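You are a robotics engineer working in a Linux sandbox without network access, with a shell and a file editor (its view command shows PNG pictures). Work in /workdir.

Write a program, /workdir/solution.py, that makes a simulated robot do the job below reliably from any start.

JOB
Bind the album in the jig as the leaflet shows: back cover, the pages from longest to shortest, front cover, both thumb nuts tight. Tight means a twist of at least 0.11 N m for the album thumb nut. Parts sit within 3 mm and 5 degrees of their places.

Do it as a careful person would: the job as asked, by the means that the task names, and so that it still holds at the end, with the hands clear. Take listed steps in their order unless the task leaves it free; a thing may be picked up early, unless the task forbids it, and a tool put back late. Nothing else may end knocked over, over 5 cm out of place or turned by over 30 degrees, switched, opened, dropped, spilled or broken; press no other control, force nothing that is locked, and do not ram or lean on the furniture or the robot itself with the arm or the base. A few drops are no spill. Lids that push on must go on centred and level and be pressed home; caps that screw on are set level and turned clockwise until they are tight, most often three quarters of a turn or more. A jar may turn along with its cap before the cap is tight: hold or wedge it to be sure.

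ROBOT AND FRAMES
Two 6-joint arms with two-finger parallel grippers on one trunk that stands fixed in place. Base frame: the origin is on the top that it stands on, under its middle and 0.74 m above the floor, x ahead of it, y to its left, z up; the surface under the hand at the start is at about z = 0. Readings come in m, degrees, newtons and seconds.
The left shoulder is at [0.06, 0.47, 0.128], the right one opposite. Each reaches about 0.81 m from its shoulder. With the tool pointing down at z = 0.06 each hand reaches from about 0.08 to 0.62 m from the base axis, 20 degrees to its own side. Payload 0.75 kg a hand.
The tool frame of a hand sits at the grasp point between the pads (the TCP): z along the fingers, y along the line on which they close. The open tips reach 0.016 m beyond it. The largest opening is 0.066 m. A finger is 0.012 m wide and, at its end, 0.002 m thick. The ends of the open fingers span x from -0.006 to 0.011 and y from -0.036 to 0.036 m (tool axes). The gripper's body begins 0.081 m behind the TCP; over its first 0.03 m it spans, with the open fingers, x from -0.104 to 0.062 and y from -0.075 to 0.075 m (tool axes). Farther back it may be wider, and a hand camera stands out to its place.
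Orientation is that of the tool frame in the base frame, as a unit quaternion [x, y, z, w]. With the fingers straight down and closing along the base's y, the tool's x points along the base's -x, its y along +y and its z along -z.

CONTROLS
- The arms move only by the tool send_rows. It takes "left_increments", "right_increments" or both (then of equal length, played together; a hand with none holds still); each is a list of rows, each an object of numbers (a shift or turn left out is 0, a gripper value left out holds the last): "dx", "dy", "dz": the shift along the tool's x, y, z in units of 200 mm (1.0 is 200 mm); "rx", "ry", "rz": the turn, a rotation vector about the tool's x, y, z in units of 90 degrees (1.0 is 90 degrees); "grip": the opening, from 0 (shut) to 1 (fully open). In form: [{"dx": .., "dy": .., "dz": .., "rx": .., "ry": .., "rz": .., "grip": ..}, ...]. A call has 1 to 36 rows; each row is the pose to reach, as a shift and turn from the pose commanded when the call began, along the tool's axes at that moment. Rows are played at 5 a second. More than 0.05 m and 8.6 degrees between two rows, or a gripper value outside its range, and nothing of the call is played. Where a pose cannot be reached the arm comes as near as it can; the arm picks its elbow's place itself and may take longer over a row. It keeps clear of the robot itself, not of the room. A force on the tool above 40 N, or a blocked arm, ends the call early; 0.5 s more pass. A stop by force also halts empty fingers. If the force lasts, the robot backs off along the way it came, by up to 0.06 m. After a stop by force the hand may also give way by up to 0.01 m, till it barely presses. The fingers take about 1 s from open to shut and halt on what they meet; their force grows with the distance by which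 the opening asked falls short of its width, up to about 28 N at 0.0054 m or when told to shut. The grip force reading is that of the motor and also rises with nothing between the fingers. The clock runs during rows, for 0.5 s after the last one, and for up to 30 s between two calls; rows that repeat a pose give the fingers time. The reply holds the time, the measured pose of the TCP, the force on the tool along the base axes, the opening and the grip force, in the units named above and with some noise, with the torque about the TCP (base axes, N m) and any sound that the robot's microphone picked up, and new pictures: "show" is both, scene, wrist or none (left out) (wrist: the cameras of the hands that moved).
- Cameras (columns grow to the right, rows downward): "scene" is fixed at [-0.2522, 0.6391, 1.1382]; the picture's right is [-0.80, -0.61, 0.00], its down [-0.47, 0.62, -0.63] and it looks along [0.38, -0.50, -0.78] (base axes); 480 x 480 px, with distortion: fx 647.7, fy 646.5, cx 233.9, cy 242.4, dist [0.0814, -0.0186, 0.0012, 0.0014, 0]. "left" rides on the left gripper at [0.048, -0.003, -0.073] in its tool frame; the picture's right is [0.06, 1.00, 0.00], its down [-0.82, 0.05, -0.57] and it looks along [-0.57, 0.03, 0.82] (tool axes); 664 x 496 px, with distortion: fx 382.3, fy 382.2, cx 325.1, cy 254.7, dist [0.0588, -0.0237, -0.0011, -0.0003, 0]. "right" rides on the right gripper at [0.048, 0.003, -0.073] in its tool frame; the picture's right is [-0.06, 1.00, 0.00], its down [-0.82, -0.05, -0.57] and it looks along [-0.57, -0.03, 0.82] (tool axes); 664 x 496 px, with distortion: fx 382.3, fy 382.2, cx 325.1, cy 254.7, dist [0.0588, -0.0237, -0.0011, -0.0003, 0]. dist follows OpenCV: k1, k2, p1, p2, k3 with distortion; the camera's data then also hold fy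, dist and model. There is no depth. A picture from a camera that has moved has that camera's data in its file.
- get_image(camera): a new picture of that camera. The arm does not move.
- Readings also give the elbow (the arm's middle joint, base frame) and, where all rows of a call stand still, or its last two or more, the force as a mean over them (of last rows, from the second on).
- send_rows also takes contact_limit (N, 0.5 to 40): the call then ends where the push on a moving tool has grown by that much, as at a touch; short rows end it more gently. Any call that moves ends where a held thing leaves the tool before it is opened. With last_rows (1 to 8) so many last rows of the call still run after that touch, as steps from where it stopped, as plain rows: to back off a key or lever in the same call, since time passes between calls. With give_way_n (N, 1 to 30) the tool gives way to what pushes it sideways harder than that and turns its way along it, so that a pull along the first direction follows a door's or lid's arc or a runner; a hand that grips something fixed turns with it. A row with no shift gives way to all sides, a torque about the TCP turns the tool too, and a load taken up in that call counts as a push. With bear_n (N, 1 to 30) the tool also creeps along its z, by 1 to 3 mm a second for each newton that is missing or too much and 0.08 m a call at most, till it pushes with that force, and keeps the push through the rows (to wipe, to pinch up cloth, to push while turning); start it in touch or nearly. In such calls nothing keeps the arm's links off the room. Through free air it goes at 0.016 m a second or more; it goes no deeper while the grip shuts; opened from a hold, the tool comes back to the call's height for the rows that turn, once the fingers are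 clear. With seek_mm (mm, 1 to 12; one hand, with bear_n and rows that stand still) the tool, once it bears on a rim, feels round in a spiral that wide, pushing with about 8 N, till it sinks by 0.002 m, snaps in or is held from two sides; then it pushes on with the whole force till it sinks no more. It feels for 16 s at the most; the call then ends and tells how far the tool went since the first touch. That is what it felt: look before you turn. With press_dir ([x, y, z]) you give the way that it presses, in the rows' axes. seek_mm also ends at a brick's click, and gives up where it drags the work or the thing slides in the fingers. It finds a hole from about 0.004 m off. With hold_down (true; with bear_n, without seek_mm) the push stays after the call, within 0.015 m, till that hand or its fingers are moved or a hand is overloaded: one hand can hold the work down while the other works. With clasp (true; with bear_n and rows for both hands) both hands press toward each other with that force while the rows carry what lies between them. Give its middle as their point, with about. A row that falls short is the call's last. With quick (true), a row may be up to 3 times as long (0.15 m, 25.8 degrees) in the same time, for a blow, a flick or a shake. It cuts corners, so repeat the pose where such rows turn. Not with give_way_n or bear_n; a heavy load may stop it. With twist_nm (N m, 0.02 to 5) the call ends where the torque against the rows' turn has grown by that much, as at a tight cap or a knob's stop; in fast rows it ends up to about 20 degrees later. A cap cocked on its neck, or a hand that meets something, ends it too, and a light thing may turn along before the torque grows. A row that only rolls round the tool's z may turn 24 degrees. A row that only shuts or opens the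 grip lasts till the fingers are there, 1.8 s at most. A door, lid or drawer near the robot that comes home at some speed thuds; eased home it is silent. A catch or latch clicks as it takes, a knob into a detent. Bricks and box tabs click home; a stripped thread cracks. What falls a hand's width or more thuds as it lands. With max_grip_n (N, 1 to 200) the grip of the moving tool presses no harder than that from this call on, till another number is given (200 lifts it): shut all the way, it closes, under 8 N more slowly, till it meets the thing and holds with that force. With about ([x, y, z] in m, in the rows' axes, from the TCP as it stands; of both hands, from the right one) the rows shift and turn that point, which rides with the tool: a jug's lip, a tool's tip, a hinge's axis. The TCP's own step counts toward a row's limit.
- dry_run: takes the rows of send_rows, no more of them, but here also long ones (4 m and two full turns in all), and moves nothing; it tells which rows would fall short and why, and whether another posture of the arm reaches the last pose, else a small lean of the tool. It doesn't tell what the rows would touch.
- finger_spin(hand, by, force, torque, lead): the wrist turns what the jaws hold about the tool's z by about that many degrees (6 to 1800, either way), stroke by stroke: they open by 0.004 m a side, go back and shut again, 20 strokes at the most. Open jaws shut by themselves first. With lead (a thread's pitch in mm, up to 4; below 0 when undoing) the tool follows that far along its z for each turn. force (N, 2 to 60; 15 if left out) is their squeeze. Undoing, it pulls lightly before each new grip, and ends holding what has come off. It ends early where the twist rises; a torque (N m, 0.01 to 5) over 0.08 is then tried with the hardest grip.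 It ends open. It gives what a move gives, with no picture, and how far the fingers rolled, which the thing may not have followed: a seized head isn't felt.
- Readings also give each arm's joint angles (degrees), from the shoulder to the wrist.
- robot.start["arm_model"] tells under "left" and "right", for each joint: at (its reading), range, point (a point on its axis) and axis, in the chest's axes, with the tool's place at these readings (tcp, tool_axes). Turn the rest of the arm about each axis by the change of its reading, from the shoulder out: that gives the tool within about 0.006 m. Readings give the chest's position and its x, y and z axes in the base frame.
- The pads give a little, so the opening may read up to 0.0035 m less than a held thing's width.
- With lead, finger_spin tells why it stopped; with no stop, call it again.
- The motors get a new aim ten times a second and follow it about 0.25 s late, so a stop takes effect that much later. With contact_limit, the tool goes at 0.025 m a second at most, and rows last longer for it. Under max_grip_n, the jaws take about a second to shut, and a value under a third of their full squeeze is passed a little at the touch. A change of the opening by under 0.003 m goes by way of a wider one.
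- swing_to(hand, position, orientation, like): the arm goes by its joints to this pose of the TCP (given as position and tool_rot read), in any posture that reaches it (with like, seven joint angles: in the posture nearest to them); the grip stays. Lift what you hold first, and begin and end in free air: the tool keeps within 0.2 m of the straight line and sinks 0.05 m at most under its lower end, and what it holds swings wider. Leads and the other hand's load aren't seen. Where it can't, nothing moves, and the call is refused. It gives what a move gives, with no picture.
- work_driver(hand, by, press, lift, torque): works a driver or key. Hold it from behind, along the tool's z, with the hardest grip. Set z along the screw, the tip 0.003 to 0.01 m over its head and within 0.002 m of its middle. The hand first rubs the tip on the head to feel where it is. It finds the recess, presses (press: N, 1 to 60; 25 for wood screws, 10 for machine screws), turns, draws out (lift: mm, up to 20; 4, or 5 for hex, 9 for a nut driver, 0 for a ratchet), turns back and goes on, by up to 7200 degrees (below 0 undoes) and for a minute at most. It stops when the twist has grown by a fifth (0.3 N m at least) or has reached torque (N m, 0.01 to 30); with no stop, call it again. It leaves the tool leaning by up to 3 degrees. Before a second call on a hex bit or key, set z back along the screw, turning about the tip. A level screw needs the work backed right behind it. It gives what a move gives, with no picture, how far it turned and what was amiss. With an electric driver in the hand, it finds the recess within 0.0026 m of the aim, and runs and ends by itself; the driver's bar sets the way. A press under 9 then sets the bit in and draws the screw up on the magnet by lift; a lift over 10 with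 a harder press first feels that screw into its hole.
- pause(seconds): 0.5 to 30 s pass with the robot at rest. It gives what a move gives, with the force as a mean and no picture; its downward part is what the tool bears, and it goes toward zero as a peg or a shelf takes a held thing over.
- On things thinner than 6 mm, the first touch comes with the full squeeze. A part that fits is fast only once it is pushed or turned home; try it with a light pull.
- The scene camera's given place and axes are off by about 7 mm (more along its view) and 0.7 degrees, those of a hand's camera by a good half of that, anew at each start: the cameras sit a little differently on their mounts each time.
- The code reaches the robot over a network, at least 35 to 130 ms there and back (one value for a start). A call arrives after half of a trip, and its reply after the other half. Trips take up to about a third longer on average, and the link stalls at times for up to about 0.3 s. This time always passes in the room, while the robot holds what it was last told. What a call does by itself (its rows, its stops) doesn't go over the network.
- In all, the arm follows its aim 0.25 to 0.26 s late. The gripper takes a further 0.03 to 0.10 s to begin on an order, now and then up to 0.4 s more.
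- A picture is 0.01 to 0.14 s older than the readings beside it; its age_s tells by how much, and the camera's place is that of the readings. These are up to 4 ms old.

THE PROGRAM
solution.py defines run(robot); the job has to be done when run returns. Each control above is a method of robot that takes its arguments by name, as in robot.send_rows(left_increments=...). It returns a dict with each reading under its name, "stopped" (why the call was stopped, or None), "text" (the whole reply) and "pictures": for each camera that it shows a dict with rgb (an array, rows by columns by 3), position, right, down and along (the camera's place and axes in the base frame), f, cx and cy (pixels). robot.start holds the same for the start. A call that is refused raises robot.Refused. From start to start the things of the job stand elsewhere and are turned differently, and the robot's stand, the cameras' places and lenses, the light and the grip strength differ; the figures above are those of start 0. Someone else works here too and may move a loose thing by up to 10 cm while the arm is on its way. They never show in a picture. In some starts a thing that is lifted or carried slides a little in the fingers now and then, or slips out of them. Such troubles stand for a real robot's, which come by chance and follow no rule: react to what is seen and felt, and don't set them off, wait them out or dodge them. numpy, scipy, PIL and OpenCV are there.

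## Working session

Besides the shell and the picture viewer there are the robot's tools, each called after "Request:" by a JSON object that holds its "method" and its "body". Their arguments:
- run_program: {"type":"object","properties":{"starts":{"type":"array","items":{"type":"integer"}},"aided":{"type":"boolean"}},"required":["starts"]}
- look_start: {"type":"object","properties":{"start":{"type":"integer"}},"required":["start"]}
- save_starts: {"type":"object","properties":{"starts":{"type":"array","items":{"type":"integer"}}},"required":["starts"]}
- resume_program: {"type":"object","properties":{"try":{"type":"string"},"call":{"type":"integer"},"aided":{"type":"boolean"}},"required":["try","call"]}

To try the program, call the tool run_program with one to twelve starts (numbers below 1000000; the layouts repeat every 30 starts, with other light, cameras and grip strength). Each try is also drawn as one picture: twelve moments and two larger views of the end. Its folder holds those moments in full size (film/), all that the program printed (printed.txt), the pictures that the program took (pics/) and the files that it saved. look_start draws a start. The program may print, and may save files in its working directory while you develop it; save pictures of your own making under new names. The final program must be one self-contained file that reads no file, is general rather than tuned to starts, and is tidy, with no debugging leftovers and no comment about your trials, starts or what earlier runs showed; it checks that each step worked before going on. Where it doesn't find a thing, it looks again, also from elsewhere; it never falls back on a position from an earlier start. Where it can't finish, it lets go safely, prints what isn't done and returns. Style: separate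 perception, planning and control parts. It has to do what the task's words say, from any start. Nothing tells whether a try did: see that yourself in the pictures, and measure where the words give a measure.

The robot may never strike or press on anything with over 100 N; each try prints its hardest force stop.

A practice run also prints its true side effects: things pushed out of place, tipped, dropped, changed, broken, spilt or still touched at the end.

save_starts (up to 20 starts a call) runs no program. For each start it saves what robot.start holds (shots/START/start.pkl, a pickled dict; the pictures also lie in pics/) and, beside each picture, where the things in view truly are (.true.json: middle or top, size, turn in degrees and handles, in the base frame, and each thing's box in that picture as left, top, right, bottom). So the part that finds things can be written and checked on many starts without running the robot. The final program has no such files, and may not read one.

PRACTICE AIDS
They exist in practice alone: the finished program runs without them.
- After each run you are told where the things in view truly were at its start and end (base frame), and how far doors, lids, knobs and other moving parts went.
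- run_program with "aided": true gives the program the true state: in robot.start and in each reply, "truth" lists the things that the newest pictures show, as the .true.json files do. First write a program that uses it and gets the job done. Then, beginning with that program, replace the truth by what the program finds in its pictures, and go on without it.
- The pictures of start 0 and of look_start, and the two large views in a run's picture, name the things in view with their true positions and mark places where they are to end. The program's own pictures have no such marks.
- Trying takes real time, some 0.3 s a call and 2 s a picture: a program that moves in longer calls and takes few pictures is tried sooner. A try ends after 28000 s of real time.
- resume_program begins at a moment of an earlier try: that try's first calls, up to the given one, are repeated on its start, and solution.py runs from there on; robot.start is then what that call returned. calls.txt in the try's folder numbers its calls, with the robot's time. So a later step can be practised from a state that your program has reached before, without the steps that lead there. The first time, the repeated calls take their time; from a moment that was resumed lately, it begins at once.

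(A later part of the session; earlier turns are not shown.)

```bash
cd /workdir && cat src/30_perception.py
```

```text
# ======================================================================================
# Perception: materials by colour, things by their shape, poses by their outlines
# ======================================================================================

# The two ends of each material's range of tints (warmth, purpleness), after white balance.
TINTS = {"grey": ((-0.05, 0.0), (0.03, 0.0)), "cream": ((0.13, -0.04), (0.19, -0.04)),
         "brown": ((0.40, 0.025), (0.55, 0.025)), "wood": ((0.38, -0.05), (0.55, -0.075)),
         "purple": ((-0.08, 0.30), (-0.12, 0.44)), "blue": ((-0.45, 0.04), (-0.68, 0.0)),
         "green": ((-0.08, -0.35), (-0.18, -0.48)), "gold": ((0.60, -0.17), (1.25, -0.54)),
         "orange": ((0.92, -0.06), (1.30, -0.22)), "red": ((0.68, 0.36), (0.97, 0.56))}
UNSEEN = -1
NUMBERS = {None: UNSEEN, **{name: k for k, name in enumerate(TINTS)}}

# A finger's outline in the tool frame, y counted from its pad: back edge, tip, front edge.
FINGER = np.array([(14.45, 13.6, -10.35), (8.4, 0.8, 19.4), (8.1, 0, 17.05), (-0.9, -0.1, 16.8),
                   (-17.9, 4.6, -30.35)]) * MM


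def tint_of(rgb):
    r, g, b = np.moveaxis(np.log(rgb + 4.0), -1, 0)
    return np.stack([(r - b) / np.sqrt(2), (r + b - 2 * g) / np.sqrt(6)], -1)


def tint_table():
    """The nearest material for every tint, in steps of 0.01 from -2."""
    grid = np.stack(np.meshgrid(*[np.arange(400) * 0.01 - 2] * 2, indexing="ij"), -1) * (1, 2)
    gaps = []
    for a, b in np.array(list(TINTS.values())) * (1, 2):
        along = np.clip((grid - a) @ (b - a) / ((b - a) @ (b - a)), 0, 1)
        gaps.append(np.linalg.norm(grid - a - along[..., None] * (b - a), axis=-1))
    return np.argmin(gaps, 0).astype(np.int16)


TINT_TABLE = tint_table()


def finger_outline(gap, side):
    return (FINGER + (0, gap / 2, 0)) * (1, side, 1)


class View:
    """One picture of a hand's camera, without its distortion."""

    def __init__(self, picture):
        self.lens = np.array([[picture["f"], 0, picture["cx"]], [0, picture["fy"], picture["cy"]], [0, 0, 1]])
        self.rgb = cv2.undistort(picture["rgb"], self.lens, np.array(picture["dist"])).astype(np.float32)
        frame = np.pad(np.full(np.array(self.rgb.shape[:2]) - 8, 255, np.uint8), 4)
        self.border = cv2.undistort(frame, self.lens, np.array(picture["dist"])) < 255
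        self.labels = None

    def white(self):
        """The tint and the brightness of the bare table."""
        tint, light = tint_of(self.rgb), self.rgb.mean(-1)
        plain = (np.linalg.norm(tint, axis=-1) < 0.25) & (light > 50)
        plain &= light > np.median(light[plain])
        return np.r_[np.median(tint[plain], 0), np.median(light[plain])]

    def sort_materials(self, white, tool, gap):
        """Gives each pixel its material, but for the fingers; tool is their pose in the camera's frame."""
        smooth = cv2.GaussianBlur(self.rgb, (0, 0), 0.7)
        cell = np.clip((tint_of(smooth) - white[:2] + 2.005) * 100, 0, 399).astype(int)
        labels = TINT_TABLE[cell[..., 0], cell[..., 1]]
        grey, cream = NUMBERS["grey"], NUMBERS["cream"]
        light = smooth.mean(-1) / white[2]
        labels[(labels == cream) & (light < 0.35) | (smooth.max(-1) < 0.16 * white[2])] = grey
        labels[(labels == grey) & (light > 1.4)] = cream
        hidden = self.border.astype(np.uint8)
        for side in (-1, 1):
            p = self.project(apply(tool, finger_outline(gap, side)))
            far = [p[3] + 900 * unit(p[4] - p[3]), p[1] + 900 * unit(p[0] - p[1])]
            edge = np.vstack([p[1:4], far]).round().astype(np.int32)
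            cv2.fillPoly(hidden, [edge], 1)
            cv2.polylines(hidden, [edge], True, 1, 7)
        self.labels = np.where(hidden, UNSEEN, labels).astype(np.int16)

    def project(self, points):
        pixels = points @ self.lens.T
        return pixels[..., :2] / np.maximum(pixels[..., 2:], 1e-4)

    def rays(self, pixels):
        return np.concatenate([pixels, np.ones_like(pixels[..., :1])], -1) @ inv(self.lens).T

    def colours_at(self, pixels):
        return cv2.remap(self.rgb, pixels.astype(np.float32), None, cv2.INTER_LINEAR)

    def labels_at(self, pixels):
        column, row = np.moveaxis(np.clip(pixels.round(), 0, np.array(self.labels.shape[::-1]) - 1).astype(int), -1, 0)
        return self.labels[row, column]


def cast(placed, origins, directions):
    """Depth, material and number of the first thing that each ray meets; placed lists (thing, pose)."""
    depth = np.full(np.broadcast_shapes(np.shape(origins), np.shape(directions))[:-1], np.inf)
    material, owner = np.zeros(depth.shape, int), np.full(depth.shape, -1)
    for number, (thing, at) in enumerate(placed):
        start, way = apply(inv(at), origins), directions @ at[:3, :3]
        for solid in thing.solids:
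            along = solid.hit(start, way)
            first = along < depth
            depth[first], material[first], owner[first] = along[first], NUMBERS[solid.material], number
    return depth, material, owner


def silhouette(view, solid, at):
    """Points along the edge of a solid as the camera sees it, and the way that the edge runs there."""
    p = apply(at, solid.points)
    near = 10 * MM
    front, behind = p[p[:, 2] > near], p[p[:, 2] <= near]
    if len(front) < 3:
        return np.zeros((0, 3)), np.zeros((0, 3))
    a, b = front[:, None], behind[None]
    p = np.vstack([front, (a + (b - a) * (near - a[..., 2:]) / (b[..., 2:] - a[..., 2:])).reshape(-1, 3)])
    hull = p[cv2.convexHull(view.project(p).astype(np.float32), returnPoints=False)[:, 0]]
    points, ways = [], []
    for a, b in zip(hull, np.roll(hull, -1, 0)):
        count = max(1, int(np.linalg.norm(b - a) / max(1.5 * MM, (a[2] + b[2]) / 150)))
        points += [a + (b - a) * (k + 0.5) / count for k in range(count)]
        ways += [unit(b - a)] * count
    return np.array(points), np.array(ways)


def edge_normals(view, points, ways):
    pixels = view.project(points)
    along = unit(view.project(points + 0.1 * MM * ways) - pixels)
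    return pixels, np.c_[along[:, 1], -along[:, 0]]


def outline(view, thing, at, others):
    """Where the thing should stand out from another material: points, pixels, normals, material and slack.

    A narrow side face may be as light as the top or as dark as the shade below it. There the edge is
    expected half way up the side, with more slack."""
    parts = [silhouette(view, solid, at) + (solid,) for solid in thing.solids if solid.material]
    points = np.vstack([p for p, _, _ in parts])
    material, top = np.vstack([np.tile((NUMBERS[solid.material], solid.points[:, 2].max()), (len(p), 1))
                               for p, _, solid in parts]).T
    pixels, normals = edge_normals(view, points, np.vstack([w for _, w, _ in parts]))
    sides = pixels + np.array([-0.3, -2.5, 0.3, 2.5])[:, None, None] * normals
    depth, seen, owner = cast([(thing, at)] + others, np.zeros(3), view.rays(sides))
    keep = ((owner[:2] == 0) & (seen[:2] == material) & (seen[2:] != material) & (seen[2:] != UNSEEN)).all(0)
    keep &= (abs(depth[0] - points[:, 2]) < 4 * MM) & (view.labels_at(sides) != UNSEEN).all(0)
    points = apply(inv(at), points)
    side = ((pixels - view.project(apply(at, np.c_[points[:, :2], top]))) * normals).sum(1)
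    side[(side < 0) | (side > 6)] = 0
    points[:, 2] += np.where(side > 0, top - points[:, 2], 0) / 2
    pixels = view.project(apply(at, points))
    return points[keep], pixels[keep], normals[keep], material[keep], np.hypot(1, side[keep])


def profiles(pixels, normals, reach):
    """Three lines of pixels across each edge, in half-pixel steps."""
    across = np.arange(-reach, reach + 0.1, 0.5)
    lines = pixels[:, None] + normals[:, None] * across[:, None]
    return across, [lines + k * normals[:, None, ::-1] * (1, -1) for k in (-1, 0, 1)]


def slopes_of(view, lines):
    colours = sum(view.colours_at(line) for line in lines) / len(lines)
    return np.gradient(colours, axis=1)


def peak_near(across, strength, middle, half_width):
    window = np.clip(middle[:, None] + np.arange(-half_width, half_width + 1), 0, len(across) - 1)
    weight = np.take_along_axis(np.maximum(strength, 0), window, 1) ** 3 + 1e-9
    return (weight * across[window]).sum(1) / weight.sum(1)


def find_edges(view, pixels, normals, material, reach):
    """How far out along each normal the material ends, and whether it clearly does."""
    across, lines = profiles(pixels, normals, reach + 3)
    labels = np.array([view.labels_at(line) for line in lines])
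    own = (labels == material[:, None]).mean(0)
    foreign = ((labels != material[:, None]) & (labels != UNSEEN)).mean(0)
    inside, outside = [np.cumsum(np.c_[np.zeros(len(pixels)), share], 1) for share in (own, foreign)]
    k = np.arange(6, len(across) - 6)
    clear = (inside[:, k - 1] - inside[:, k - 6] + outside[:, k + 7] - outside[:, k + 2]) / 5 - 1
    best = np.argmax(clear - 0.1 * abs(across[k]) / reach, 1)
    strength = np.linalg.norm(slopes_of(view, lines), axis=-1)
    window = k[best][:, None] + np.arange(-4, 5)
    steepest = k[best] - 4 + np.take_along_axis(strength, window, 1).argmax(1)
    return peak_near(across, strength, steepest, 3), clear.max(1) > 0.5


def find_rims(view, thing, at, others, reach):
    """The rims of a thing's holes, where its top face turns dark: points, pixels found, normals and slack."""
    local = np.vstack([circle(*hole, 16) for hole in thing.holes])
    ways = np.tile(np.roll(circle(0, 0, 0, 1, 16), -4, 0), (len(thing.holes), 1)) @ at[:3, :3].T
    points = apply(at, local)
    pixels, normals = edge_normals(view, points, ways)
    across, lines = profiles(pixels, normals, reach + 1.5)
    darkening = -slopes_of(view, lines).sum(-1)
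    steepest = 3 + darkening[:, 3:-3].argmax(1)
    keep = (darkening.max(1) > 8) & (view.labels_at(lines[1]) != UNSEEN).all(1)
    keep &= cast(others, np.zeros(3), view.rays(pixels))[0] > points[:, 2] - 1 * MM
    found = pixels + normals * peak_near(across, darkening, steepest, 3)[:, None]
    return local[keep], found[keep], normals[keep], np.full(keep.sum(), 1.3)


def pose_slopes(view, at, points, normals):
    """How each point moves along its normal when the thing takes a small step in its own frame."""
    seen = apply(at, points)
    pixels = view.project(seen)
    pull = (np.c_[normals, -(normals * pixels).sum(1)] @ view.lens / seen[:, 2:]) @ at[:3, :3]
    return pixels, np.c_[pull, np.cross(points, pull)]


class Fit:
    """A thing's pose in the camera's frame, drawn from an expected pose onto its outline in the picture."""

    EDGE_ERROR, INDEPENDENT_EDGES = 0.35, 20

    def __init__(self, view, thing, expected, doubt, others=(), reaches=(12, 6, 3, 2)):
        self.at, self.share, self.count, self.in_view = expected, 0.0, 0, 0
        for reach in reaches:
            points, pixels, normals, material, slack = outline(view, thing, self.at, list(others))
            self.in_view = self.in_view or len(points)
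            if len(points) < 12:
                self.share, self.count = 0.0, 0
                return
            offsets, clear = find_edges(view, pixels, normals, material, reach + 1)
            edges = [a[clear] for a in (points, pixels + normals * offsets[:, None], normals, slack)]
            if reach <= 3 and thing.holes:
                rims = find_rims(view, thing, self.at, list(others), reach)
                edges = [np.concatenate(pair) for pair in zip(edges, rims)]
            errors = self.draw(view, expected, doubt, *edges, max(0.6, reach / 4))
            self.count = int((abs(errors[:clear.sum()]) < 1.5).sum())
            self.share = self.count / len(points)

    def draw(self, view, expected, doubt, points, found, normals, slack, scale):
        weight = 1 / ((self.EDGE_ERROR * slack) ** 2 * max(1, len(points) / self.INDEPENDENT_EDGES))
        for loosen in (4, 3, 2, 1.5, 1, 1):
            pixels, slopes = pose_slopes(view, self.at, points, normals)
            errors = ((found - pixels) * normals).sum(1)
            weighted = slopes.T * weight / (1 + (errors / (scale * loosen * slack)) ** 2) ** 2
            self.information, self.pull = weighted @ slopes, weighted @ errors
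            self.linearised = self.at
            back = unstep(inv(self.at) @ expected) / doubt ** 2
            self.at = self.at @ step(np.linalg.solve(self.information + np.diag(doubt ** -2), self.pull + back))
        self.doubt = np.sqrt(np.diag(inv(self.information + np.diag(doubt ** -2))))
        return errors / slack


def fit_fingers(shots, mount):
    """The camera's place on the hand, from the fingers' dark outlines in (view, gap) pairs."""
    stretches = ((1, 0, 0.05, 0.7), (3, 2, 0.15, 0.85), (4, 3, 0.3, 0.97))
    tool = inv(mount)
    for reach in (30, 20, 8, 4, 3):
        edges = []
        for view, gap in shots:
            for side in (-1, 1):
                p = finger_outline(gap, side)
                points = np.array([p[a] + (p[b] - p[a]) * f for a, b, *span in stretches
                                   for f in np.linspace(*span, 14)])
                ways = np.repeat([unit(p[b] - p[a]) * side for a, b, *_ in stretches], 14, 0)
                pixels, normals = edge_normals(view, apply(tool, points), ways @ tool[:3, :3].T)
                across, lines = profiles(pixels, normals, reach + 2)
                light = sum(view.colours_at(line) for line in lines).max(-1) / len(lines)
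                rise = np.where(light[:, :-4] < 85, light[:, 4:] - light[:, :-4], 0)
                found = pixels + normals * peak_near(across[2:-2], rise, rise.argmax(1), 2)[:, None]
                keep = (rise.max(1) > 25) & ((found > 15) & (found < np.array(view.rgb.shape[1::-1]) - 15)).all(1)
                edges.append((view, points[keep], found[keep], normals[keep]))

        def errors(offset):
            return np.concatenate([((view.project(apply(shift(*offset) @ inv(mount), points)) - found) * normals).sum(1)
                                   for view, points, found, normals in edges] + [offset / (4 * MM)])

        offset = least_squares(errors, (tool - inv(mount))[:3, 3], loss="cauchy", f_scale=max(0.5, reach / 6),
                               x_scale=MM).x
        tool = shift(*offset) @ inv(mount)
    return inv(tool)


WORK_AREA, MAP_CELL = np.array([(-0.02, -0.66), (0.54, 0.66)]), 2.5 * MM


def map_points(height):
    x, y = np.meshgrid(*[np.arange(low, high, MAP_CELL) for low, high in WORK_AREA.T], indexing="ij")
    return np.stack([x, y, np.full(x.shape, height)], -1)


def search(view, camera, thing, floor, count=2):
    """The level poses at which the thing's shape, seen from above, best matches the picture's materials."""
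    radius = np.linalg.norm(thing.corners()[:, :2], axis=1).max() + 8 * MM
    cells = int(radius / MAP_CELL)
    span = np.arange(-cells, cells + 1) * MAP_CELL
    above = np.stack(list(np.meshgrid(span, span, indexing="ij")) + [np.ones((len(span),) * 2)], -1)
    depth, shape, _ = cast([(thing, np.eye(4))], above, np.array([0, 0, -1.0]))
    seen = apply(inv(camera), map_points(floor + 1 - np.median(depth[shape > 0])))
    labels = np.where(seen[..., 2] > 20 * MM, view.labels_at(view.project(seen)), UNSEEN)
    materials = np.unique(shape[shape > 0])
    rows, columns = np.nonzero(cv2.blur(np.isin(labels, materials).astype(np.float32), (4, 4)) > 0.7)
    if len(rows) == 0:
        return []
    top, left = max(0, rows.min() - cells), max(0, columns.min() - cells)
    labels = labels[top:rows.max() + cells + 1, left:columns.max() + cells + 1]
    border = (cv2.dilate((shape > 0).astype(np.uint8), np.ones((5, 5))) > 0) & (shape == 0)
    layers = [(labels == m, 1.5 * (shape == m) - 1.5 * border) for m in materials]
    layers.append((labels != UNSEEN, -0.5 * (shape > 0)))
    headings = [0] if thing.is_round else np.arange(0, 360 if len(materials) > 2 else 180, 6)
    scores = []
    for heading in headings:
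        spin = cv2.getRotationMatrix2D((cells, cells), heading, 1)
        scores.append(sum(cv2.filter2D(image.astype(np.float32), -1,
                                       cv2.warpAffine(kernel.astype(np.float32), spin, kernel.shape),
                                       borderType=cv2.BORDER_CONSTANT) for image, kernel in layers))
    scores, found = np.array(scores) / (shape > 0).sum(), []
    for _ in range(count):
        k, row, column = np.unravel_index(scores.argmax(), scores.shape)
        if scores[k, row, column] > 0.3:
            x, y = WORK_AREA[0] + MAP_CELL * np.array([top + row, left + column])
            found.append((scores[k, row, column], level(x, y, floor, headings[k] * DEG)))
        scores[:, max(0, row - 8):row + 9, max(0, column - 8):column + 9] = 0
    return found


def marks_shown(view, sheet, at):
    """How plainly a sheet's holes or posts appear where this pose puts them, from 0 to 1."""
    if sheet.posts:
        points = [np.linspace((x, y, THREAD_START), (x, y, z - 2 * MM), 8) for x, y, z in sheet.posts]
    else:
        points = [circle(x, y, z / 2, radius / 3, 8) for x, y, z, radius in sheet.holes]
    labels = view.labels_at(view.project(apply(at, np.vstack(points))))
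    if sheet.posts:
        return np.mean(labels == NUMBERS["gold"])
    return np.mean((labels != UNSEEN) & (labels != NUMBERS[sheet.solids[0].material]))
```

```bash
cd /workdir && cat src/40_calibration.py src/45_scene.py
```

```text
# ======================================================================================
# Perception: the arms' errors and the things' places, fitted together to all that was seen
# ======================================================================================

class ArmModel:
    """Where an arm's fingers and camera truly are for given joint readings."""

    # Joint offsets, sag of shoulder and elbow, shift of the base, step from the flange to the fingers.
    DOUBT = np.r_[np.array([3, 3, 3, 5, 5, 5, 0.5, 0.5]) * DEG, [2 * MM] * 3, spread(1.5, 1.5, 0.5, 0.5)]

    def __init__(self, kinematics, mount):
        self.kinematics, self.mount = kinematics, mount
        self.errors = np.zeros(len(self.DOUBT))

    def offsets(self, q, errors):
        angles = q * self.kinematics.sense
        upper, fore = np.sin(angles[..., 1]), np.sin(angles[..., 1] + angles[..., 2])
        sag = np.zeros(q.shape)
        sag[..., 1], sag[..., 2] = errors[6] * (upper + fore), errors[7] * fore
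        return errors[:6] + sag

    def tool(self, q, change=0.0):
        errors = self.errors + change
        return shift(*errors[8:11]) @ self.kinematics.forward(q + self.offsets(q, errors)) @ step(errors[11:])

    def camera(self, q, change=0.0):
        return self.tool(q, change) @ self.mount

    def readings_for(self, tool):
        true = self.kinematics.inverse(shift(*-self.errors[8:11]) @ tool @ inv(step(self.errors[11:])))
        return true - self.offsets(true - self.errors[:6], self.errors)


class Landmark:
    """The pose of a thing while it rests; floor is the height of what it lies flat on, if that is known."""

    def __init__(self, at, floor=None):
        self.pose, self.floor = at, floor


class Sighting:
    """What one fit tells about a landmark's pose in a camera's frame."""

    def __init__(self, model, q, landmark, fit):
        self.model, self.q, self.landmark, self.at = model, q, landmark, fit.linearised
        blur = 0.2 + 1.2 * np.linalg.norm(self.at[:3, 3])
        soften = inv(np.eye(6) + fit.information * spread(blur, blur, 0.15, 0.15) ** 2)
        values, vectors = np.linalg.eigh(soften @ fit.information)
        root = np.sqrt(np.maximum(values, 1e-6))
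        self.root, self.bias = root[:, None] * vectors.T, vectors.T @ soften @ fit.pull / root
        self.misfit = 0.0


def calibrate(sightings, rounds=3):
    """Refines the arms' errors and the landmarks' poses by robust Gauss-Newton steps."""
    models = list({id(s.model): s.model for s in sightings}.values())
    landmarks = list({id(s.landmark): s.landmark for s in sightings}.values())
    size = len(ArmModel.DOUBT)
    first = size * len(models)
    for _ in range(rounds):
        normal = np.eye(first + 6 * len(landmarks))
        pull = np.zeros(len(normal))
        for m, model in enumerate(models):
            own = np.arange(m * size, (m + 1) * size)
            normal[own, own] += ArmModel.DOUBT ** -2
            pull[own] -= model.errors / ArmModel.DOUBT ** 2
            group = [s for s in sightings if s.model is model]
            q, seen, poses = [np.array(a) for a in zip(*[(s.q, s.at, s.landmark.pose) for s in group])]
            gaps = np.stack([unstep(inv(model.camera(q, change[:size]) @ seen) @ poses @ step(change[size:]))
                             for change in 1e-7 * np.eye(size + 7, size + 6, -1)], -1)
            for s, gap in zip(group, gaps):
                error = s.root @ gap[:, 0] - s.bias
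                s.misfit = np.linalg.norm(error)
                slopes = s.root @ (gap[:, 1:] - gap[:, :1]) / 1e-7
                columns = np.r_[own, first + 6 * landmarks.index(s.landmark) + np.arange(6)]
                weight = 1 / np.hypot(1, s.misfit / 3)
                normal[np.ix_(columns, columns)] += weight * slopes.T @ slopes
                pull[columns] -= weight * slopes.T @ error
        for k, landmark in enumerate(landmarks):
            if landmark.floor is not None:
                columns = first + 6 * k + np.arange(6)
                up, height = landmark.pose[2, :3], landmark.pose[2, 3]
                slopes = np.array([[*up, 0, 0, 0], [0, 0, 0, up[2], 0, -up[0]], [0, 0, 0, 0, up[2], -up[1]]])
                weighted = slopes.T / spread(1, 0.1, 0.05, 1)[2:5] ** 2
                normal[np.ix_(columns, columns)] += weighted @ slopes
                pull[columns] -= weighted @ (height - landmark.floor, up[1], -up[0])
        change = np.linalg.solve(normal, pull)
        for m, model in enumerate(models):
            model.errors = model.errors + change[m * size:(m + 1) * size]
        for k, landmark in enumerate(landmarks):
            landmark.pose = landmark.pose @ step(change[first + 6 * k:first + 6 * k + 6])


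class Shot:
    """A picture, with the arm and the joint readings at which it was taken."""

    def __init__(self, model, q, view):
        self.model, self.q, self.view = model, q, view

    def camera(self):
        return self.model.camera(self.q)


class Scene:
    """What is known of the things. The album is the jig with all that has been put into it."""

    def __init__(self):
        self.sheets = [make_sheet(*sheet) for sheet in SHEETS]
        self.nuts = [make_nut("first thumb nut"), make_nut("second thumb nut")]
        self.album = make_jig()
        self.things = [self.album] + self.sheets + self.nuts
        self.sightings = []
        self.held, self.held_at = None, None

    def around(self, shot, thing):
        """The other things and their poses in the camera's frame."""
        to_camera = inv(shot.camera())
        placed = [(t, to_camera @ t.pose) for t in self.things if t is not thing and t.landmark]
        if self.held and self.held is not thing:
            placed.append((self.held, inv(shot.model.mount) @ self.held_at))
        return placed

    def candidates(self, shot, thing, floor, doubt):
        """The fits that a search of the picture leads to, as (score, fit), the best first."""
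        camera, found = shot.camera(), []
        others = self.around(shot, thing)
        for score, rough in search(shot.view, camera, thing, floor, 4 if thing.is_round else 2):
            fits = [Fit(shot.view, thing, inv(camera) @ rough @ turn("z", flip), doubt, others, (20, 12, 6, 3, 2))
                    for flip in ((0,) if thing.is_round else (0, np.pi))]
            if thing.is_round or not (thing.holes or thing.posts):
                fit, marks = fits[0], 1
            else:
                shown = [marks_shown(shot.view, thing, fit.at) * fit.share for fit in fits]
                fit, marks = fits[int(np.argmax(shown))], abs(shown[0] - shown[1])
            if score > 0.45 and marks > 0.2 and fit.share > 0.75 and fit.count > (20 if thing.is_round else 60):
                found.append((score + fit.share, fit))
        return sorted(found, key=lambda pair: -pair[0])

    def first_sight(self, shots):
        """Finds the jig and the sheets while the arms' errors are still unknown, and so calibrates the arms."""
        landmarks = []
        for thing in [self.album] + self.sheets:
            floor = 0.0 if thing is self.album else RAIL_TOP
            found = [(score, shot, fit) for shot in shots
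                     for score, fit in self.candidates(shot, thing, floor, spread(10, 20, 6, 6))[:1]]
            if not found:
                continue
            _, shot, fit = max(found, key=lambda entry: entry[0])
            landmark = Landmark(shot.camera() @ fit.at, floor)
            landmarks.append((thing, landmark))
            for _, shot, fit in found:
                if thing is self.album and (inv(landmark.pose) @ shot.camera() @ fit.at)[0, 0] < 0:
                    fit = Fit(shot.view, thing, fit.at @ turn("z", np.pi), spread(10, 20, 6, 6), reaches=(3, 2))
                gap = inv(landmark.pose) @ shot.camera() @ fit.at
                if np.linalg.norm(gap[:2, 3]) < 90 * MM and gap[0, 0] > np.cos(25 * DEG):
                    self.sightings.append(Sighting(shot.model, shot.q, landmark, fit))
        if self.sightings:
            calibrate(self.sightings, 12)
            self.sightings = [s for s in self.sightings if s.misfit < 10]
            calibrate(self.sightings)
        for thing, landmark in landmarks:
            if any(s.landmark is landmark for s in self.sightings):
                thing.landmark = landmark

    def found_at(self, shot, thing, fit):
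        """Gives the thing a new place, with a floor if it lies flat at the height of one."""
        at = shot.camera() @ fit.at
        floor = min((0.0, BOARD_TOP, RAIL_TOP), key=lambda height: abs(height - at[2, 3]))
        flat = abs(floor - at[2, 3]) < 2 * MM and lean_of(at) < 2 * DEG and not thing.is_round
        thing.landmark = Landmark(at, 0.0 if thing is self.album else floor if flat else None)
        self.sightings.append(Sighting(shot.model, shot.q, thing.landmark, fit))

    def find(self, shot, thing):
        """Searches the picture for a thing whose place is not known."""
        floor, doubt = (0.0, spread(6, 2, 1, 6)) if thing is self.album else (10 * MM, spread(8, 10, 6, 6))
        for _, fit in self.candidates(shot, thing, floor, doubt):
            at = shot.camera() @ fit.at
            taken = thing.is_round and any(t.landmark and t is not thing and distance(t.pose, at) < 20 * MM
                                           for t in self.nuts)
            if -8 * MM < at[2, 3] < 75 * MM and not taken:
                self.found_at(shot, thing, fit)
                calibrate(self.sightings, 2)
                return True
        return False

    def notice(self, shot):
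        """Checks every thing that should be in the picture; returns those that were seen."""
        camera, seen, gone = shot.camera(), [], []
        for thing in self.things:
            if not thing.landmark:
                continue
            doubt = spread(4, 2, 1, 3) if thing.landmark.floor is not None else spread(4, 4, 3, 3)
            fit = Fit(shot.view, thing, inv(camera) @ thing.pose, doubt, self.around(shot, thing))
            if fit.share > 0.65 and fit.count >= 25:
                self.sightings.append(Sighting(shot.model, shot.q, thing.landmark, fit))
                seen.append((thing, fit, self.sightings[-1]))
            elif fit.share < 0.4 and fit.in_view > (25 if thing.is_round else 60):
                gone.append(thing)
        if seen:
            calibrate(self.sightings)
        moved = [entry for entry in seen if entry[2].misfit > 8]
        for thing, fit, sighting in moved:
            self.sightings.remove(sighting)
            self.found_at(shot, thing, fit)
        if moved:
            calibrate(self.sightings)
        for thing in gone:
            thing.landmark = None
        return [entry[0] for entry in seen] + [thing for thing in gone if self.find(shot, thing)]

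    def check_held(self, shot):
        """Measures how the held thing lies in the fingers; False if it is not seen there."""
        expected, others = inv(shot.model.mount) @ self.held_at, self.around(shot, self.held)
        for doubt, reaches in ((spread(3, 2, 2, 2), (12, 6, 3, 2)), (spread(8, 5, 8, 5), (45, 30, 20, 12, 6, 3, 2))):
            fit = Fit(shot.view, self.held, expected, doubt, others, reaches)
            if fit.share > 0.7 and fit.count >= 30:
                self.held_at = shot.model.mount @ fit.at
                return True
        return False

    def add_to_album(self, thing, at):
        """Makes a thing part of the album, at this pose in the jig's frame."""
        self.album.solids += [solid.moved(at) for solid in thing.solids]
        self.album.posts += [tuple(apply(at, post)) for post in thing.posts]
        self.things.remove(thing)
        thing.landmark = None
```

```bash
cd /workdir && cat src/50_planning.py src/60_control.py src/70_job.py dev/debug.py
```

```text
# ======================================================================================
# Planning: where each part goes, and which hand takes it how
# ======================================================================================

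SHEET_DEPTH, NUT_DEPTH = 12.5 * MM, 19 * MM     # from the TCP down to the underside of the held part
FINGERTIP = 16 * MM
CARRY_HEIGHT = 85 * MM                          # of a carried part's underside


def raised(t, height):
    return shift(z=height) @ t


def flattened(t):
    return level(*t[:3, 3], heading_of(t))


def strain(model, *tools):
    """How near the poses come to the limits of an arm; infinite where one is out of its reach."""
    kinematics, total = model.kinematics, 0.0
    for tool in tools:
        q = model.readings_for(tool)
        room = np.minimum(q - kinematics.limits[0], kinematics.limits[1] - q).min()
        bend = q[2] * kinematics.sense[2] - kinematics.crook
        if room < 5 * DEG or bend < 16 * DEG:
            return np.inf
        total += max(0, 1 - room / (25 * DEG)) ** 2 + 4 * max(0, 1 - bend / (50 * DEG)) ** 2
    return total


class Grip:
    """An arm and the pose of its fingers in the part's frame; lean tips the part while it is put down."""

    def __init__(self, side, tool, cost, lean=0.0):
        self.side, self.tool, self.cost, self.lean = side, tool, cost, lean


def sheet_place(number, sheet, first):
    """A sheet's pose in the jig's frame, given that of the back cover: its holes are round the posts."""
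    length = np.ptp(sheet.corners()[:, 0])
    return first @ shift((length - SHEETS[0][2]) / 2, 0, number * SHEET_THICKNESS)


def tipped(place, lean):
    """The place, tipped about the line of the holes."""
    return place @ shift(y=HOLES_FROM_MIDDLE) @ turn("x", lean) @ shift(y=-HOLES_FROM_MIDDLE)


def plan_sheet(models, sheet, start, place):
    """The easiest grip with which one arm can take a sheet across its width and lower it at the place."""
    between_holes = np.mean(HOLES_FROM_END) - np.ptp(sheet.corners()[:, 0]) / 2
    grips = []
    for lean in (0, 5, -5, 10, -10, 15, -15):
        low = tipped(place, lean * DEG)
        high = raised(low, CARRY_HEIGHT - place[2, 3])
        for side, model in models.items():
            for flip in (0, np.pi):
                for along in np.arange(-18, 19, 9) * MM:
                    for pitch in np.arange(-20, 26, 5) * DEG:
                        tool = hand_pose(along, 0, 0, flip, pitch) @ shift(z=-SHEET_DEPTH)
                        cost = strain(model, high @ tool, low @ tool, start @ tool, raised(start, 70 * MM) @ tool)
                        cost += (pitch / (15 * DEG)) ** 2 + ((along - between_holes / 3) / (25 * MM)) ** 2
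                        grips.append(Grip(side, tool, cost + (lean / 6) ** 2, lean * DEG))
        best = min(grips, key=lambda grip: grip.cost)
        if best.cost < 4:
            break
    return best


def plan_album(models, scene):
    """The back cover's pose in the jig: flush end to the left as in the leaflet, if the arms can work so."""
    def cost(first):
        total = 3 * np.sin(heading_of(scene.album.pose @ first))
        for number in (0, 1, len(SHEETS) - 2):
            sheet = scene.sheets[number]
            if sheet.landmark:
                total += plan_sheet(models, sheet, sheet.pose,
                                    scene.album.pose @ sheet_place(number, sheet, first)).cost / 3
        return total

    return min((level(0, 0, BED_TOP, flip) for flip in (0, np.pi)), key=cost)


def peeps(tool, points, ahead=28 * MM, aside=52 * MM):
    """Poses near a tool pose from which the camera sees one of the points past the fingers' load."""
    forward, across = unit(tool[:3, 0] * (1, 1, 0)), unit(tool[:3, 1] * (1, 1, 0))
    poses = []
    for point in points:
        under = tool[:3, 3] + tool[:3, 2] * (point[2] - tool[2, 3]) / tool[2, 2]
        for side in (-1, 1):
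            poses.append(shift(*(point - under - ahead * forward - side * aside * across)) @ tool)
    return sorted(poses, key=lambda other: distance(other, tool))


def survey_poses(side):
    """Views over an arm's half of the table, with the wrist in many postures."""
    s = 1 if side == "left" else -1
    return [hand_pose(x, s * y, z, s * heading * DEG, pitch * DEG) for x, y, z, heading, pitch in (
        (0.19, 0.36, 0.23, 0, -5), (0.18, 0.17, 0.23, 0, -5), (0.28, 0.10, 0.19, -90, -5),
        (0.27, 0.16, 0.16, 60, -10), (0.30, 0.33, 0.15, -30, -15))]


def parking_pose(side):
    return hand_pose(0.28, 0.47 if side == "left" else -0.47, 0.2, 0)


# ======================================================================================
# Control: moving one arm to true poses through its soft, sticky joints
# ======================================================================================

class Trouble(Exception):
    """A step did not work out."""


class Arm:
    PLAY = np.array([0.25, 0.5, 0.5, 0.1, 0.1, 0.3]) * DEG      # how far each joint trails its aim
    FULL_OPENING = 66 * MM

    def __init__(self, robot, side):
        self.robot, self.side = robot, side
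        start = robot.start
        self.kinematics = Kinematics(start["arm_model"][side], np.array(start["chest position"]))
        self.read(start)
        picture = start["pictures"][side]
        axes = Rotation.from_matrix(np.array([picture[key] for key in ("right", "down", "along")]).T)
        mount = inv(self.kinematics.forward(self.q)) @ pose(axes.as_matrix(), picture["position"])
        self.model = ArmModel(self.kinematics, mount)
        self.aim, self.way = self.q.copy(), np.zeros(6)
        self.white, self.parked = None, False

    def read(self, reply):
        rotation = Rotation.from_quat(reply[self.side + "_tool_rot"]).as_matrix()
        self.q = self.kinematics.inverse(pose(rotation, reply[self.side + "_position"]))
        self.gap = reply[self.side + "_finger_gap"]
        return reply

    def tool(self):
        return self.model.tool(self.q)

    def picture(self):
        self.read(self.robot.pause(seconds=0.5))
        return View(self.robot.get_image(camera=self.side)["pictures"][self.side])

    def shot(self, view, q, gap):
        view.sort_materials(self.white, inv(self.model.mount), gap)
        return Shot(self.model, q, view)

    def look(self):
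        view = self.picture()
        return self.shot(view, self.q, self.gap)

    def send(self, rows, **options):
        self.parked = False
        reply = self.read(self.robot.send_rows(**{self.side + "_increments": rows}, **options))
        if reply["stopped"]:
            self.aim, self.way = self.q.copy(), np.zeros(6)
            raise Trouble(f"the {self.side} arm stopped: {reply['stopped']}")

    def set_opening(self, gap):
        self.send([{"grip": float(np.clip(gap / self.FULL_OPENING, 0, 1))}] * 2)

    def drive(self, aim, stride):
        """Moves the aim there in a straight line, easing in and out, by at most this much a row."""
        origin = self.aim
        ends = self.kinematics.forward(np.array([origin, aim]))
        swing = abs(aim - origin)
        length = max(distance(*ends) / stride, (swing[[0, 3, 5]].sum() + abs((aim - origin)[[1, 2, 4]].sum())) / (7 * DEG))
        shares = np.interp(np.linspace(0, 1, int(length * 1.25) + 2)[1:], (0, 0.2, 0.8, 1), (0, 0.125, 0.875, 1))
        path = self.kinematics.forward(origin + shares[:, None] * (aim - origin))
        path[:, :3, 3] = ends[0, :3, 3] + shares[:, None] * (ends[1] - ends[0])[:3, 3]
        path = np.concatenate([path, path[-1:]])
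        for first in range(0, len(path), 36):
            part = path[first:first + 36]
            steps = unstep(inv(self.kinematics.forward(self.aim)) @ part) / np.repeat((0.2, 90 * DEG), 3)
            self.aim = self.kinematics.inverse(part[-1])
            self.send([dict(zip(("dx", "dy", "dz", "rx", "ry", "rz"), map(float, row))) for row in steps])

    def move(self, tool, stride=35 * MM):
        """One move to a pose, allowing for the joints' play."""
        goal = self.model.readings_for(tool)
        rest = goal - self.q
        way = np.where(abs(rest) > 0.04 * DEG, np.sign(rest), self.way)
        lead = np.clip(self.aim - self.q, -3 * self.PLAY, 3 * self.PLAY) + 0.4 * self.PLAY * (way - self.way)
        far = np.clip(abs(rest) / (2 * DEG), 0, 1)
        lead = np.where(way == self.way, lead, far * way * self.PLAY + (1 - far) * lead)
        self.way = way
        self.drive(goal + lead, stride)

    def miss(self, tool):
        """How far the fingers are beside a pose, a turn counting at 50 mm, and how far above it."""
        now = self.tool()
        beside = np.linalg.norm((now - tool)[:2, 3]) + 50 * MM * np.linalg.norm(unstep(inv(now) @ tool)[3:])
        return beside, now[2, 3] - tool[2, 3]

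    def settle(self, tool, beside=0.7 * MM, above=1.5 * MM, tries=8):
        """Corrects until the fingers are at the pose; a height within the tolerance is left as it is."""
        for _ in range(tries):
            off, height = self.miss(tool)
            if off < beside and abs(height) < above:
                return True
            self.move(raised(tool, height if abs(height) < above else 0), 12 * MM)
        off, height = self.miss(tool)
        return off < 2 * beside and abs(height) < 2 * above

    def lower(self, tool, stride=7 * MM):
        """Goes down to a pose in short, corrected steps; returns how far above it something held the hand up."""
        stuck = 0
        while stuck < 2:
            height = self.miss(tool)[1]
            if height < 0.6 * MM:
                break
            wanted = height / np.ceil(height / stride)
            self.move(raised(tool, height - wanted), 6 * MM)
            stuck = stuck + 1 if height - self.miss(tool)[1] < 0.3 * wanted else 0
        return self.miss(tool)[1]

    def rise(self, height):
        """Lifts the fingers straight up to at least this height."""
        tool = self.tool()
        if tool[2, 3] < height - 3 * MM:
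            self.move(raised(tool, height - tool[2, 3]), 15 * MM)

    def travel(self, tool):
        """Goes to a pose in free air, keeping above everything on the table."""
        if np.linalg.norm((self.tool() - tool)[:2, 3]) > 15 * MM:
            self.rise(CARRY_HEIGHT + SHEET_DEPTH - 5 * MM)
        self.move(tool)

    def park(self):
        if not self.parked:
            self.rise(CARRY_HEIGHT + SHEET_DEPTH + 15 * MM)
            self.move(parking_pose(self.side))
            self.parked = True


# ======================================================================================
# The job
# ======================================================================================

class Binder:
    def __init__(self, robot):
        self.arms = {side: Arm(robot, side) for side in ("left", "right")}
        self.models = {side: arm.model for side, arm in self.arms.items()}
        self.scene = Scene()
        self.first = None

    def use(self, side):
        """The arm of this side, with the other one out of its way."""
        self.arms["right" if side == "left" else "left"].park()
        return self.arms[side]

    def survey(self):
        shots = []
        for side in ("right", "left"):
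            arm, taken = self.use(side), []
            for tool in survey_poses(side):
                arm.travel(tool)
                taken.append((arm.picture(), arm.q, arm.gap))
            arm.white = np.median([view.white() for view, _, _ in taken], 0)
            arm.model.mount = fit_fingers([(view, gap) for view, _, gap in taken], arm.model.mount)
            shots += [arm.shot(*entry) for entry in taken]
        self.scene.first_sight(shots)
        for thing in self.scene.things:
            any(thing.landmark or self.scene.find(shot, thing) for shot in shots)

    def see(self, arm, thing):
        """Looks at a thing, and makes sure that it is still about where it was."""
        before = thing.pose
        if thing not in self.scene.notice(arm.look()):
            raise Trouble(f"the {thing.name} is not seen where it was")
        if distance(before, thing.pose) > 8 * MM:
            raise Trouble(f"the {thing.name} has moved")

    def check_held(self, arm):
        shot = arm.look()
        if not self.scene.check_held(shot):
            raise Trouble(f"the {self.scene.held.name} is not seen in the fingers")
        return shot

    def pick(self, arm, thing, grip, width):
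        def tool():
            return (flattened(thing.pose) if lean_of(thing.pose) < 3 * DEG else thing.pose) @ grip.tool

        arm.travel(raised(tool(), 70 * MM))
        self.see(arm, thing)
        arm.move(raised(tool(), 20 * MM), 20 * MM)
        self.see(arm, thing)
        arm.settle(raised(tool(), 14 * MM), 1.0 * MM, 3 * MM)
        arm.lower(tool(), 8 * MM)
        held_at = inv(arm.tool()) @ thing.pose
        arm.set_opening(0)
        if not width - 6 * MM < arm.gap < width + 3 * MM:
            raise Trouble(f"the fingers did not close on the {thing.name}")
        held_at[1, 3] = 0
        self.scene.held, self.scene.held_at, thing.landmark = thing, held_at, None
        arm.rise(arm.tool()[2, 3] + 20 * MM)
        self.check_held(arm)

    def release(self, arm):
        arm.set_opening(arm.FULL_OPENING)
        self.scene.held = None

    def stack(self, number, sheet):
        scene, album = self.scene, self.scene.album

        def place():
            return album.pose @ sheet_place(number, sheet, self.first)

        def tool(height):
            low = tipped(place(), grip.lean)
            return raised(low, height - low[2, 3]) @ inv(scene.held_at)

        grip = plan_sheet(self.models, sheet, sheet.pose, place())
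        arm = self.use(grip.side)
        self.pick(arm, sheet, grip, SHEET_WIDTH)
        points = apply(album.pose, album.posts or [(-80 * MM, 0, BED_TOP), (80 * MM, 0, BED_TOP)])
        arm.travel(next(t for t in peeps(tool(CARRY_HEIGHT), points) if np.isfinite(strain(arm.model, t))))
        scene.notice(self.check_held(arm))
        entry = BED_TOP + (POST_TOP if number else 5 * MM)
        arm.move(tool(entry + 22 * MM))
        arm.settle(tool(entry + 8 * MM), 0.6 * MM, 3 * MM)
        self.check_held(arm)
        arm.settle(tool(entry + 6 * MM), 0.6 * MM, 3 * MM)
        arm.lower(tool(entry - 4.5 * MM))
        self.check_held(arm)
        arm.lower(tool(place()[2, 3] + (5 * MM if number else 0)), 10 * MM)
        self.release(arm)
        arm.rise(0.12)
        shot = arm.look()
        fit = Fit(shot.view, sheet, inv(shot.camera()) @ place(), spread(3, 2, 2, 2), scene.around(shot, sheet))
        at = inv(album.pose) @ shot.camera() @ fit.at
        print(sheet.name, fit.share, unstep(inv(sheet_place(number, sheet, self.first)) @ at) / spread(1, 1, 1, 1))
        at = level(*at[:2, 3], BED_TOP + number * SHEET_THICKNESS, heading_of(at))
        scene.add_to_album(sheet, at)
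        if number == 0:
            self.first = at
        scene.notice(shot)

    def bind(self):
        self.survey()
        self.first = plan_album(self.models, self.scene)
        for number, sheet in enumerate(self.scene.sheets):
            self.stack(number, sheet)
        for arm in self.arms.values():
            arm.park()


def run(robot):
    Binder(robot).bind()


# ---- development logger (not part of the final program) ----
import pickle as _pk, time as _time, traceback as _tb
np.set_printoptions(linewidth=200, suppress=True, precision=2)
_log = open("log.txt", "w", buffering=1); _D = {"pics": 0, "t": 0, "calls": 0, "moves": [], "shots": []}
_U = spread(1, 1, 1, 1)
def _say(*a): print("[%5.1f c%d p%d]" % (_D["t"], _D["calls"], _D["pics"]), *a, file=_log)
def _p(t): return np.r_[t[:3, 3] / MM, heading_of(t) / DEG, lean_of(t) / DEG]
_print = print
def print(*a, **k):
    if "file" not in k: _say("PRINT", *a)
    _print(*a, **k)
def _wrap(cls, name, after=None, before=None):
    if not hasattr(cls, name): return
    old = getattr(cls, name)
    def new(self, *a, **k):
        b = before(self, *a, **k) if before else None
        r = old(self, *a, **k)
        if after: after(self, r, b, *a, **k)
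        return r
    setattr(cls, name, new)
class _Robot:
    def __init__(s, r): s._r = r; s.start = r.start; s.Refused = r.Refused
    def __getattr__(s, n):
        f = getattr(s._r, n)
        def g(**k):
            r = f(**k); _D["calls"] += 1; _D["t"] = r.get("t", _D["t"]); _D["last"] = r if "left_position" in r else _D["last"]
            if r["pictures"]: _D["pics"] += 1
            if r["stopped"] or n not in ("send_rows", "get_image", "pause"): _say(n, {a: b for a, b in k.items() if "incr" not in a}, "STOPPED" if r["stopped"] else "", r["stopped"])
            ex = [l for l in r["text"].split("\n") if not l.startswith(("t:", "left_", "right_", "chest", "truth")) and "joints allow" not in l and l.strip()]
            if ex and n != "get_image": _say("   TEXT", ex)
            if r.get("truth"): _D["truth"] = r["truth"]
            return r
        return g
def _mv(s, r, b, tool, *a, **k):
    goal = s.model.readings_for(tool); _D["moves"].append((s.side, _D["t"], b[0], b[1], goal, s.aim.copy(), s.q.copy()))
    e = s.tool() ; _say("  move", s.side[0], "to", _p(tool), "err", np.r_[(e - tool)[:3, 3] / MM, unstep(inv(tool) @ e)[3:] / DEG], "F", _D["last"][s.side + "_ft_force"])
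_wrap(Arm, "move", _mv, lambda s, *a, **k: (s.aim.copy(), s.q.copy()))
_wrap(Arm, "set_opening", lambda s, r, b, g: _say("  opening", s.side[0], round(g / MM), "->", s.gap, _D["last"][s.side + "_grip_force"]))
_wrap(Arm, "lower", lambda s, r, b, *a, **k: _say("  lowered, left", round(r / MM, 1)))
_fits = []
_wrap(Fit, "__init__", lambda s, r, b, view, thing, expected, doubt, others=(), *a, **k: _fits.append((s, view, thing, list(others), expected)))
_PAL = np.array([(110,110,110),(255,240,200),(110,60,30),(220,170,100),(140,50,180),(40,80,220),(30,160,60),(255,220,0),(255,120,0),(220,20,20),(0,0,0)], np.uint8)
def _draw(view):
    im = np.ascontiguousarray(view.rgb.astype(np.uint8))
    last = {}
    for e in _fits:
        if e[1] is view and (e[2].name not in last or e[0].count >= last[e[2].name][0].count): last[e[2].name] = e
    for f, v, th, oth, _ in last.values():
        P, px, n, m, sl = outline(v, th, f.at, oth)
        if not len(P): continue
        o, ok = find_edges(v, px, n, m, 3)
        for a, k, e in zip(px, ok, o / sl): cv2.circle(im, tuple((a * 16).round().astype(int)), 20, (0, 255, 255) if k and abs(e) < 1.5 else (255, 0, 255), -1, cv2.LINE_AA, 4)
    cv2.imwrite("fit_%03d.jpg" % view.number, im[..., ::-1])
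_wrap(Arm, "picture", lambda s, r, b: setattr(r, "number", _D["pics"]))
_wrap(Arm, "shot", lambda s, r, b, view, q, gap: _D["shots"].append((view.number, s.side, q, gap, s.white, s.model.mount)))
def _fl(n):
    for f, v, th, oth, ex in _fits[n:]:
        if f.in_view >= 12: _say("    fit", th.name, "%.2f %d/%d" % (f.share, f.count, f.in_view), "d", unstep(inv(ex) @ f.at) / _U, "sd", getattr(f, "doubt", _U * 0) / _U)
def _not(s, r, b, shot):
    _fl(b[0]); _draw(shot.view); _say("  noticed", [(t.name, _p(t.pose)) for t in r if t is s.album or t.landmark not in b[2]], "misfits", np.array([x.misfit for x in s.sightings[b[1]:]])); del _fits[:-12]
_wrap(Scene, "notice", _not, lambda s, shot: (len(_fits), len(s.sightings), [t.landmark for t in s.things]))
_wrap(Scene, "check_held", lambda s, r, b, shot: (_fl(b), _draw(shot.view), _say("  held", r, unstep(inv(hand_pose(0, 0, 0, 0)) @ inv(s.held_at)) / _U)), lambda s, shot: len(_fits))
_wrap(Scene, "find", lambda s, r, b, shot, th: _say("  find", th.name, "pic", shot.view.number, r and _p(th.pose)))
def _fs(s, r, b, shots):
    for sh in shots: _draw(sh.view)
    _say("first sight", len(s.sightings), np.array([x.misfit for x in s.sightings]))
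    for t in s.things: _say("   ", t.name, t.landmark and (_p(t.pose), sum(x.landmark is t.landmark for x in s.sightings)))
    _fits.clear()
_wrap(Scene, "first_sight", _fs)
def _cal(s):
    for h, m in s.models.items(): _say("cal", h, m.errors[:8] / DEG, m.errors[8:14] / MM, m.errors[14:] / DEG, "mount", m.mount[:3, 3] / MM, "white", s.arms[h].white)
_wrap(Binder, "survey", lambda s, r, b: _cal(s))
_wrap(Binder, "pick", None, lambda s, arm, th, grip, *a, **k: _say("PICK", th.name, arm.side, _p(th.pose), "grip", unstep(inv(hand_pose(0, 0, 0, 0)) @ grip.tool) / _U, "cost %.1f lean %.0f" % (grip.cost, grip.lean / DEG)))
_wrap(Binder, "__init__", lambda s, *a: _D.__setitem__("binder", s))
_run = run
def run(robot):
    t0 = _time.process_time()
    try: _run(_Robot(robot))
    except Exception:
        _say(_tb.format_exc()); _print(_tb.format_exc()[-600:])
    b = _D.pop("binder"); _cal(b); _say("cpu", _time.process_time() - t0); _D.pop("last", None)
    _pk.dump(_D, open("dbg.pkl", "wb"))
```

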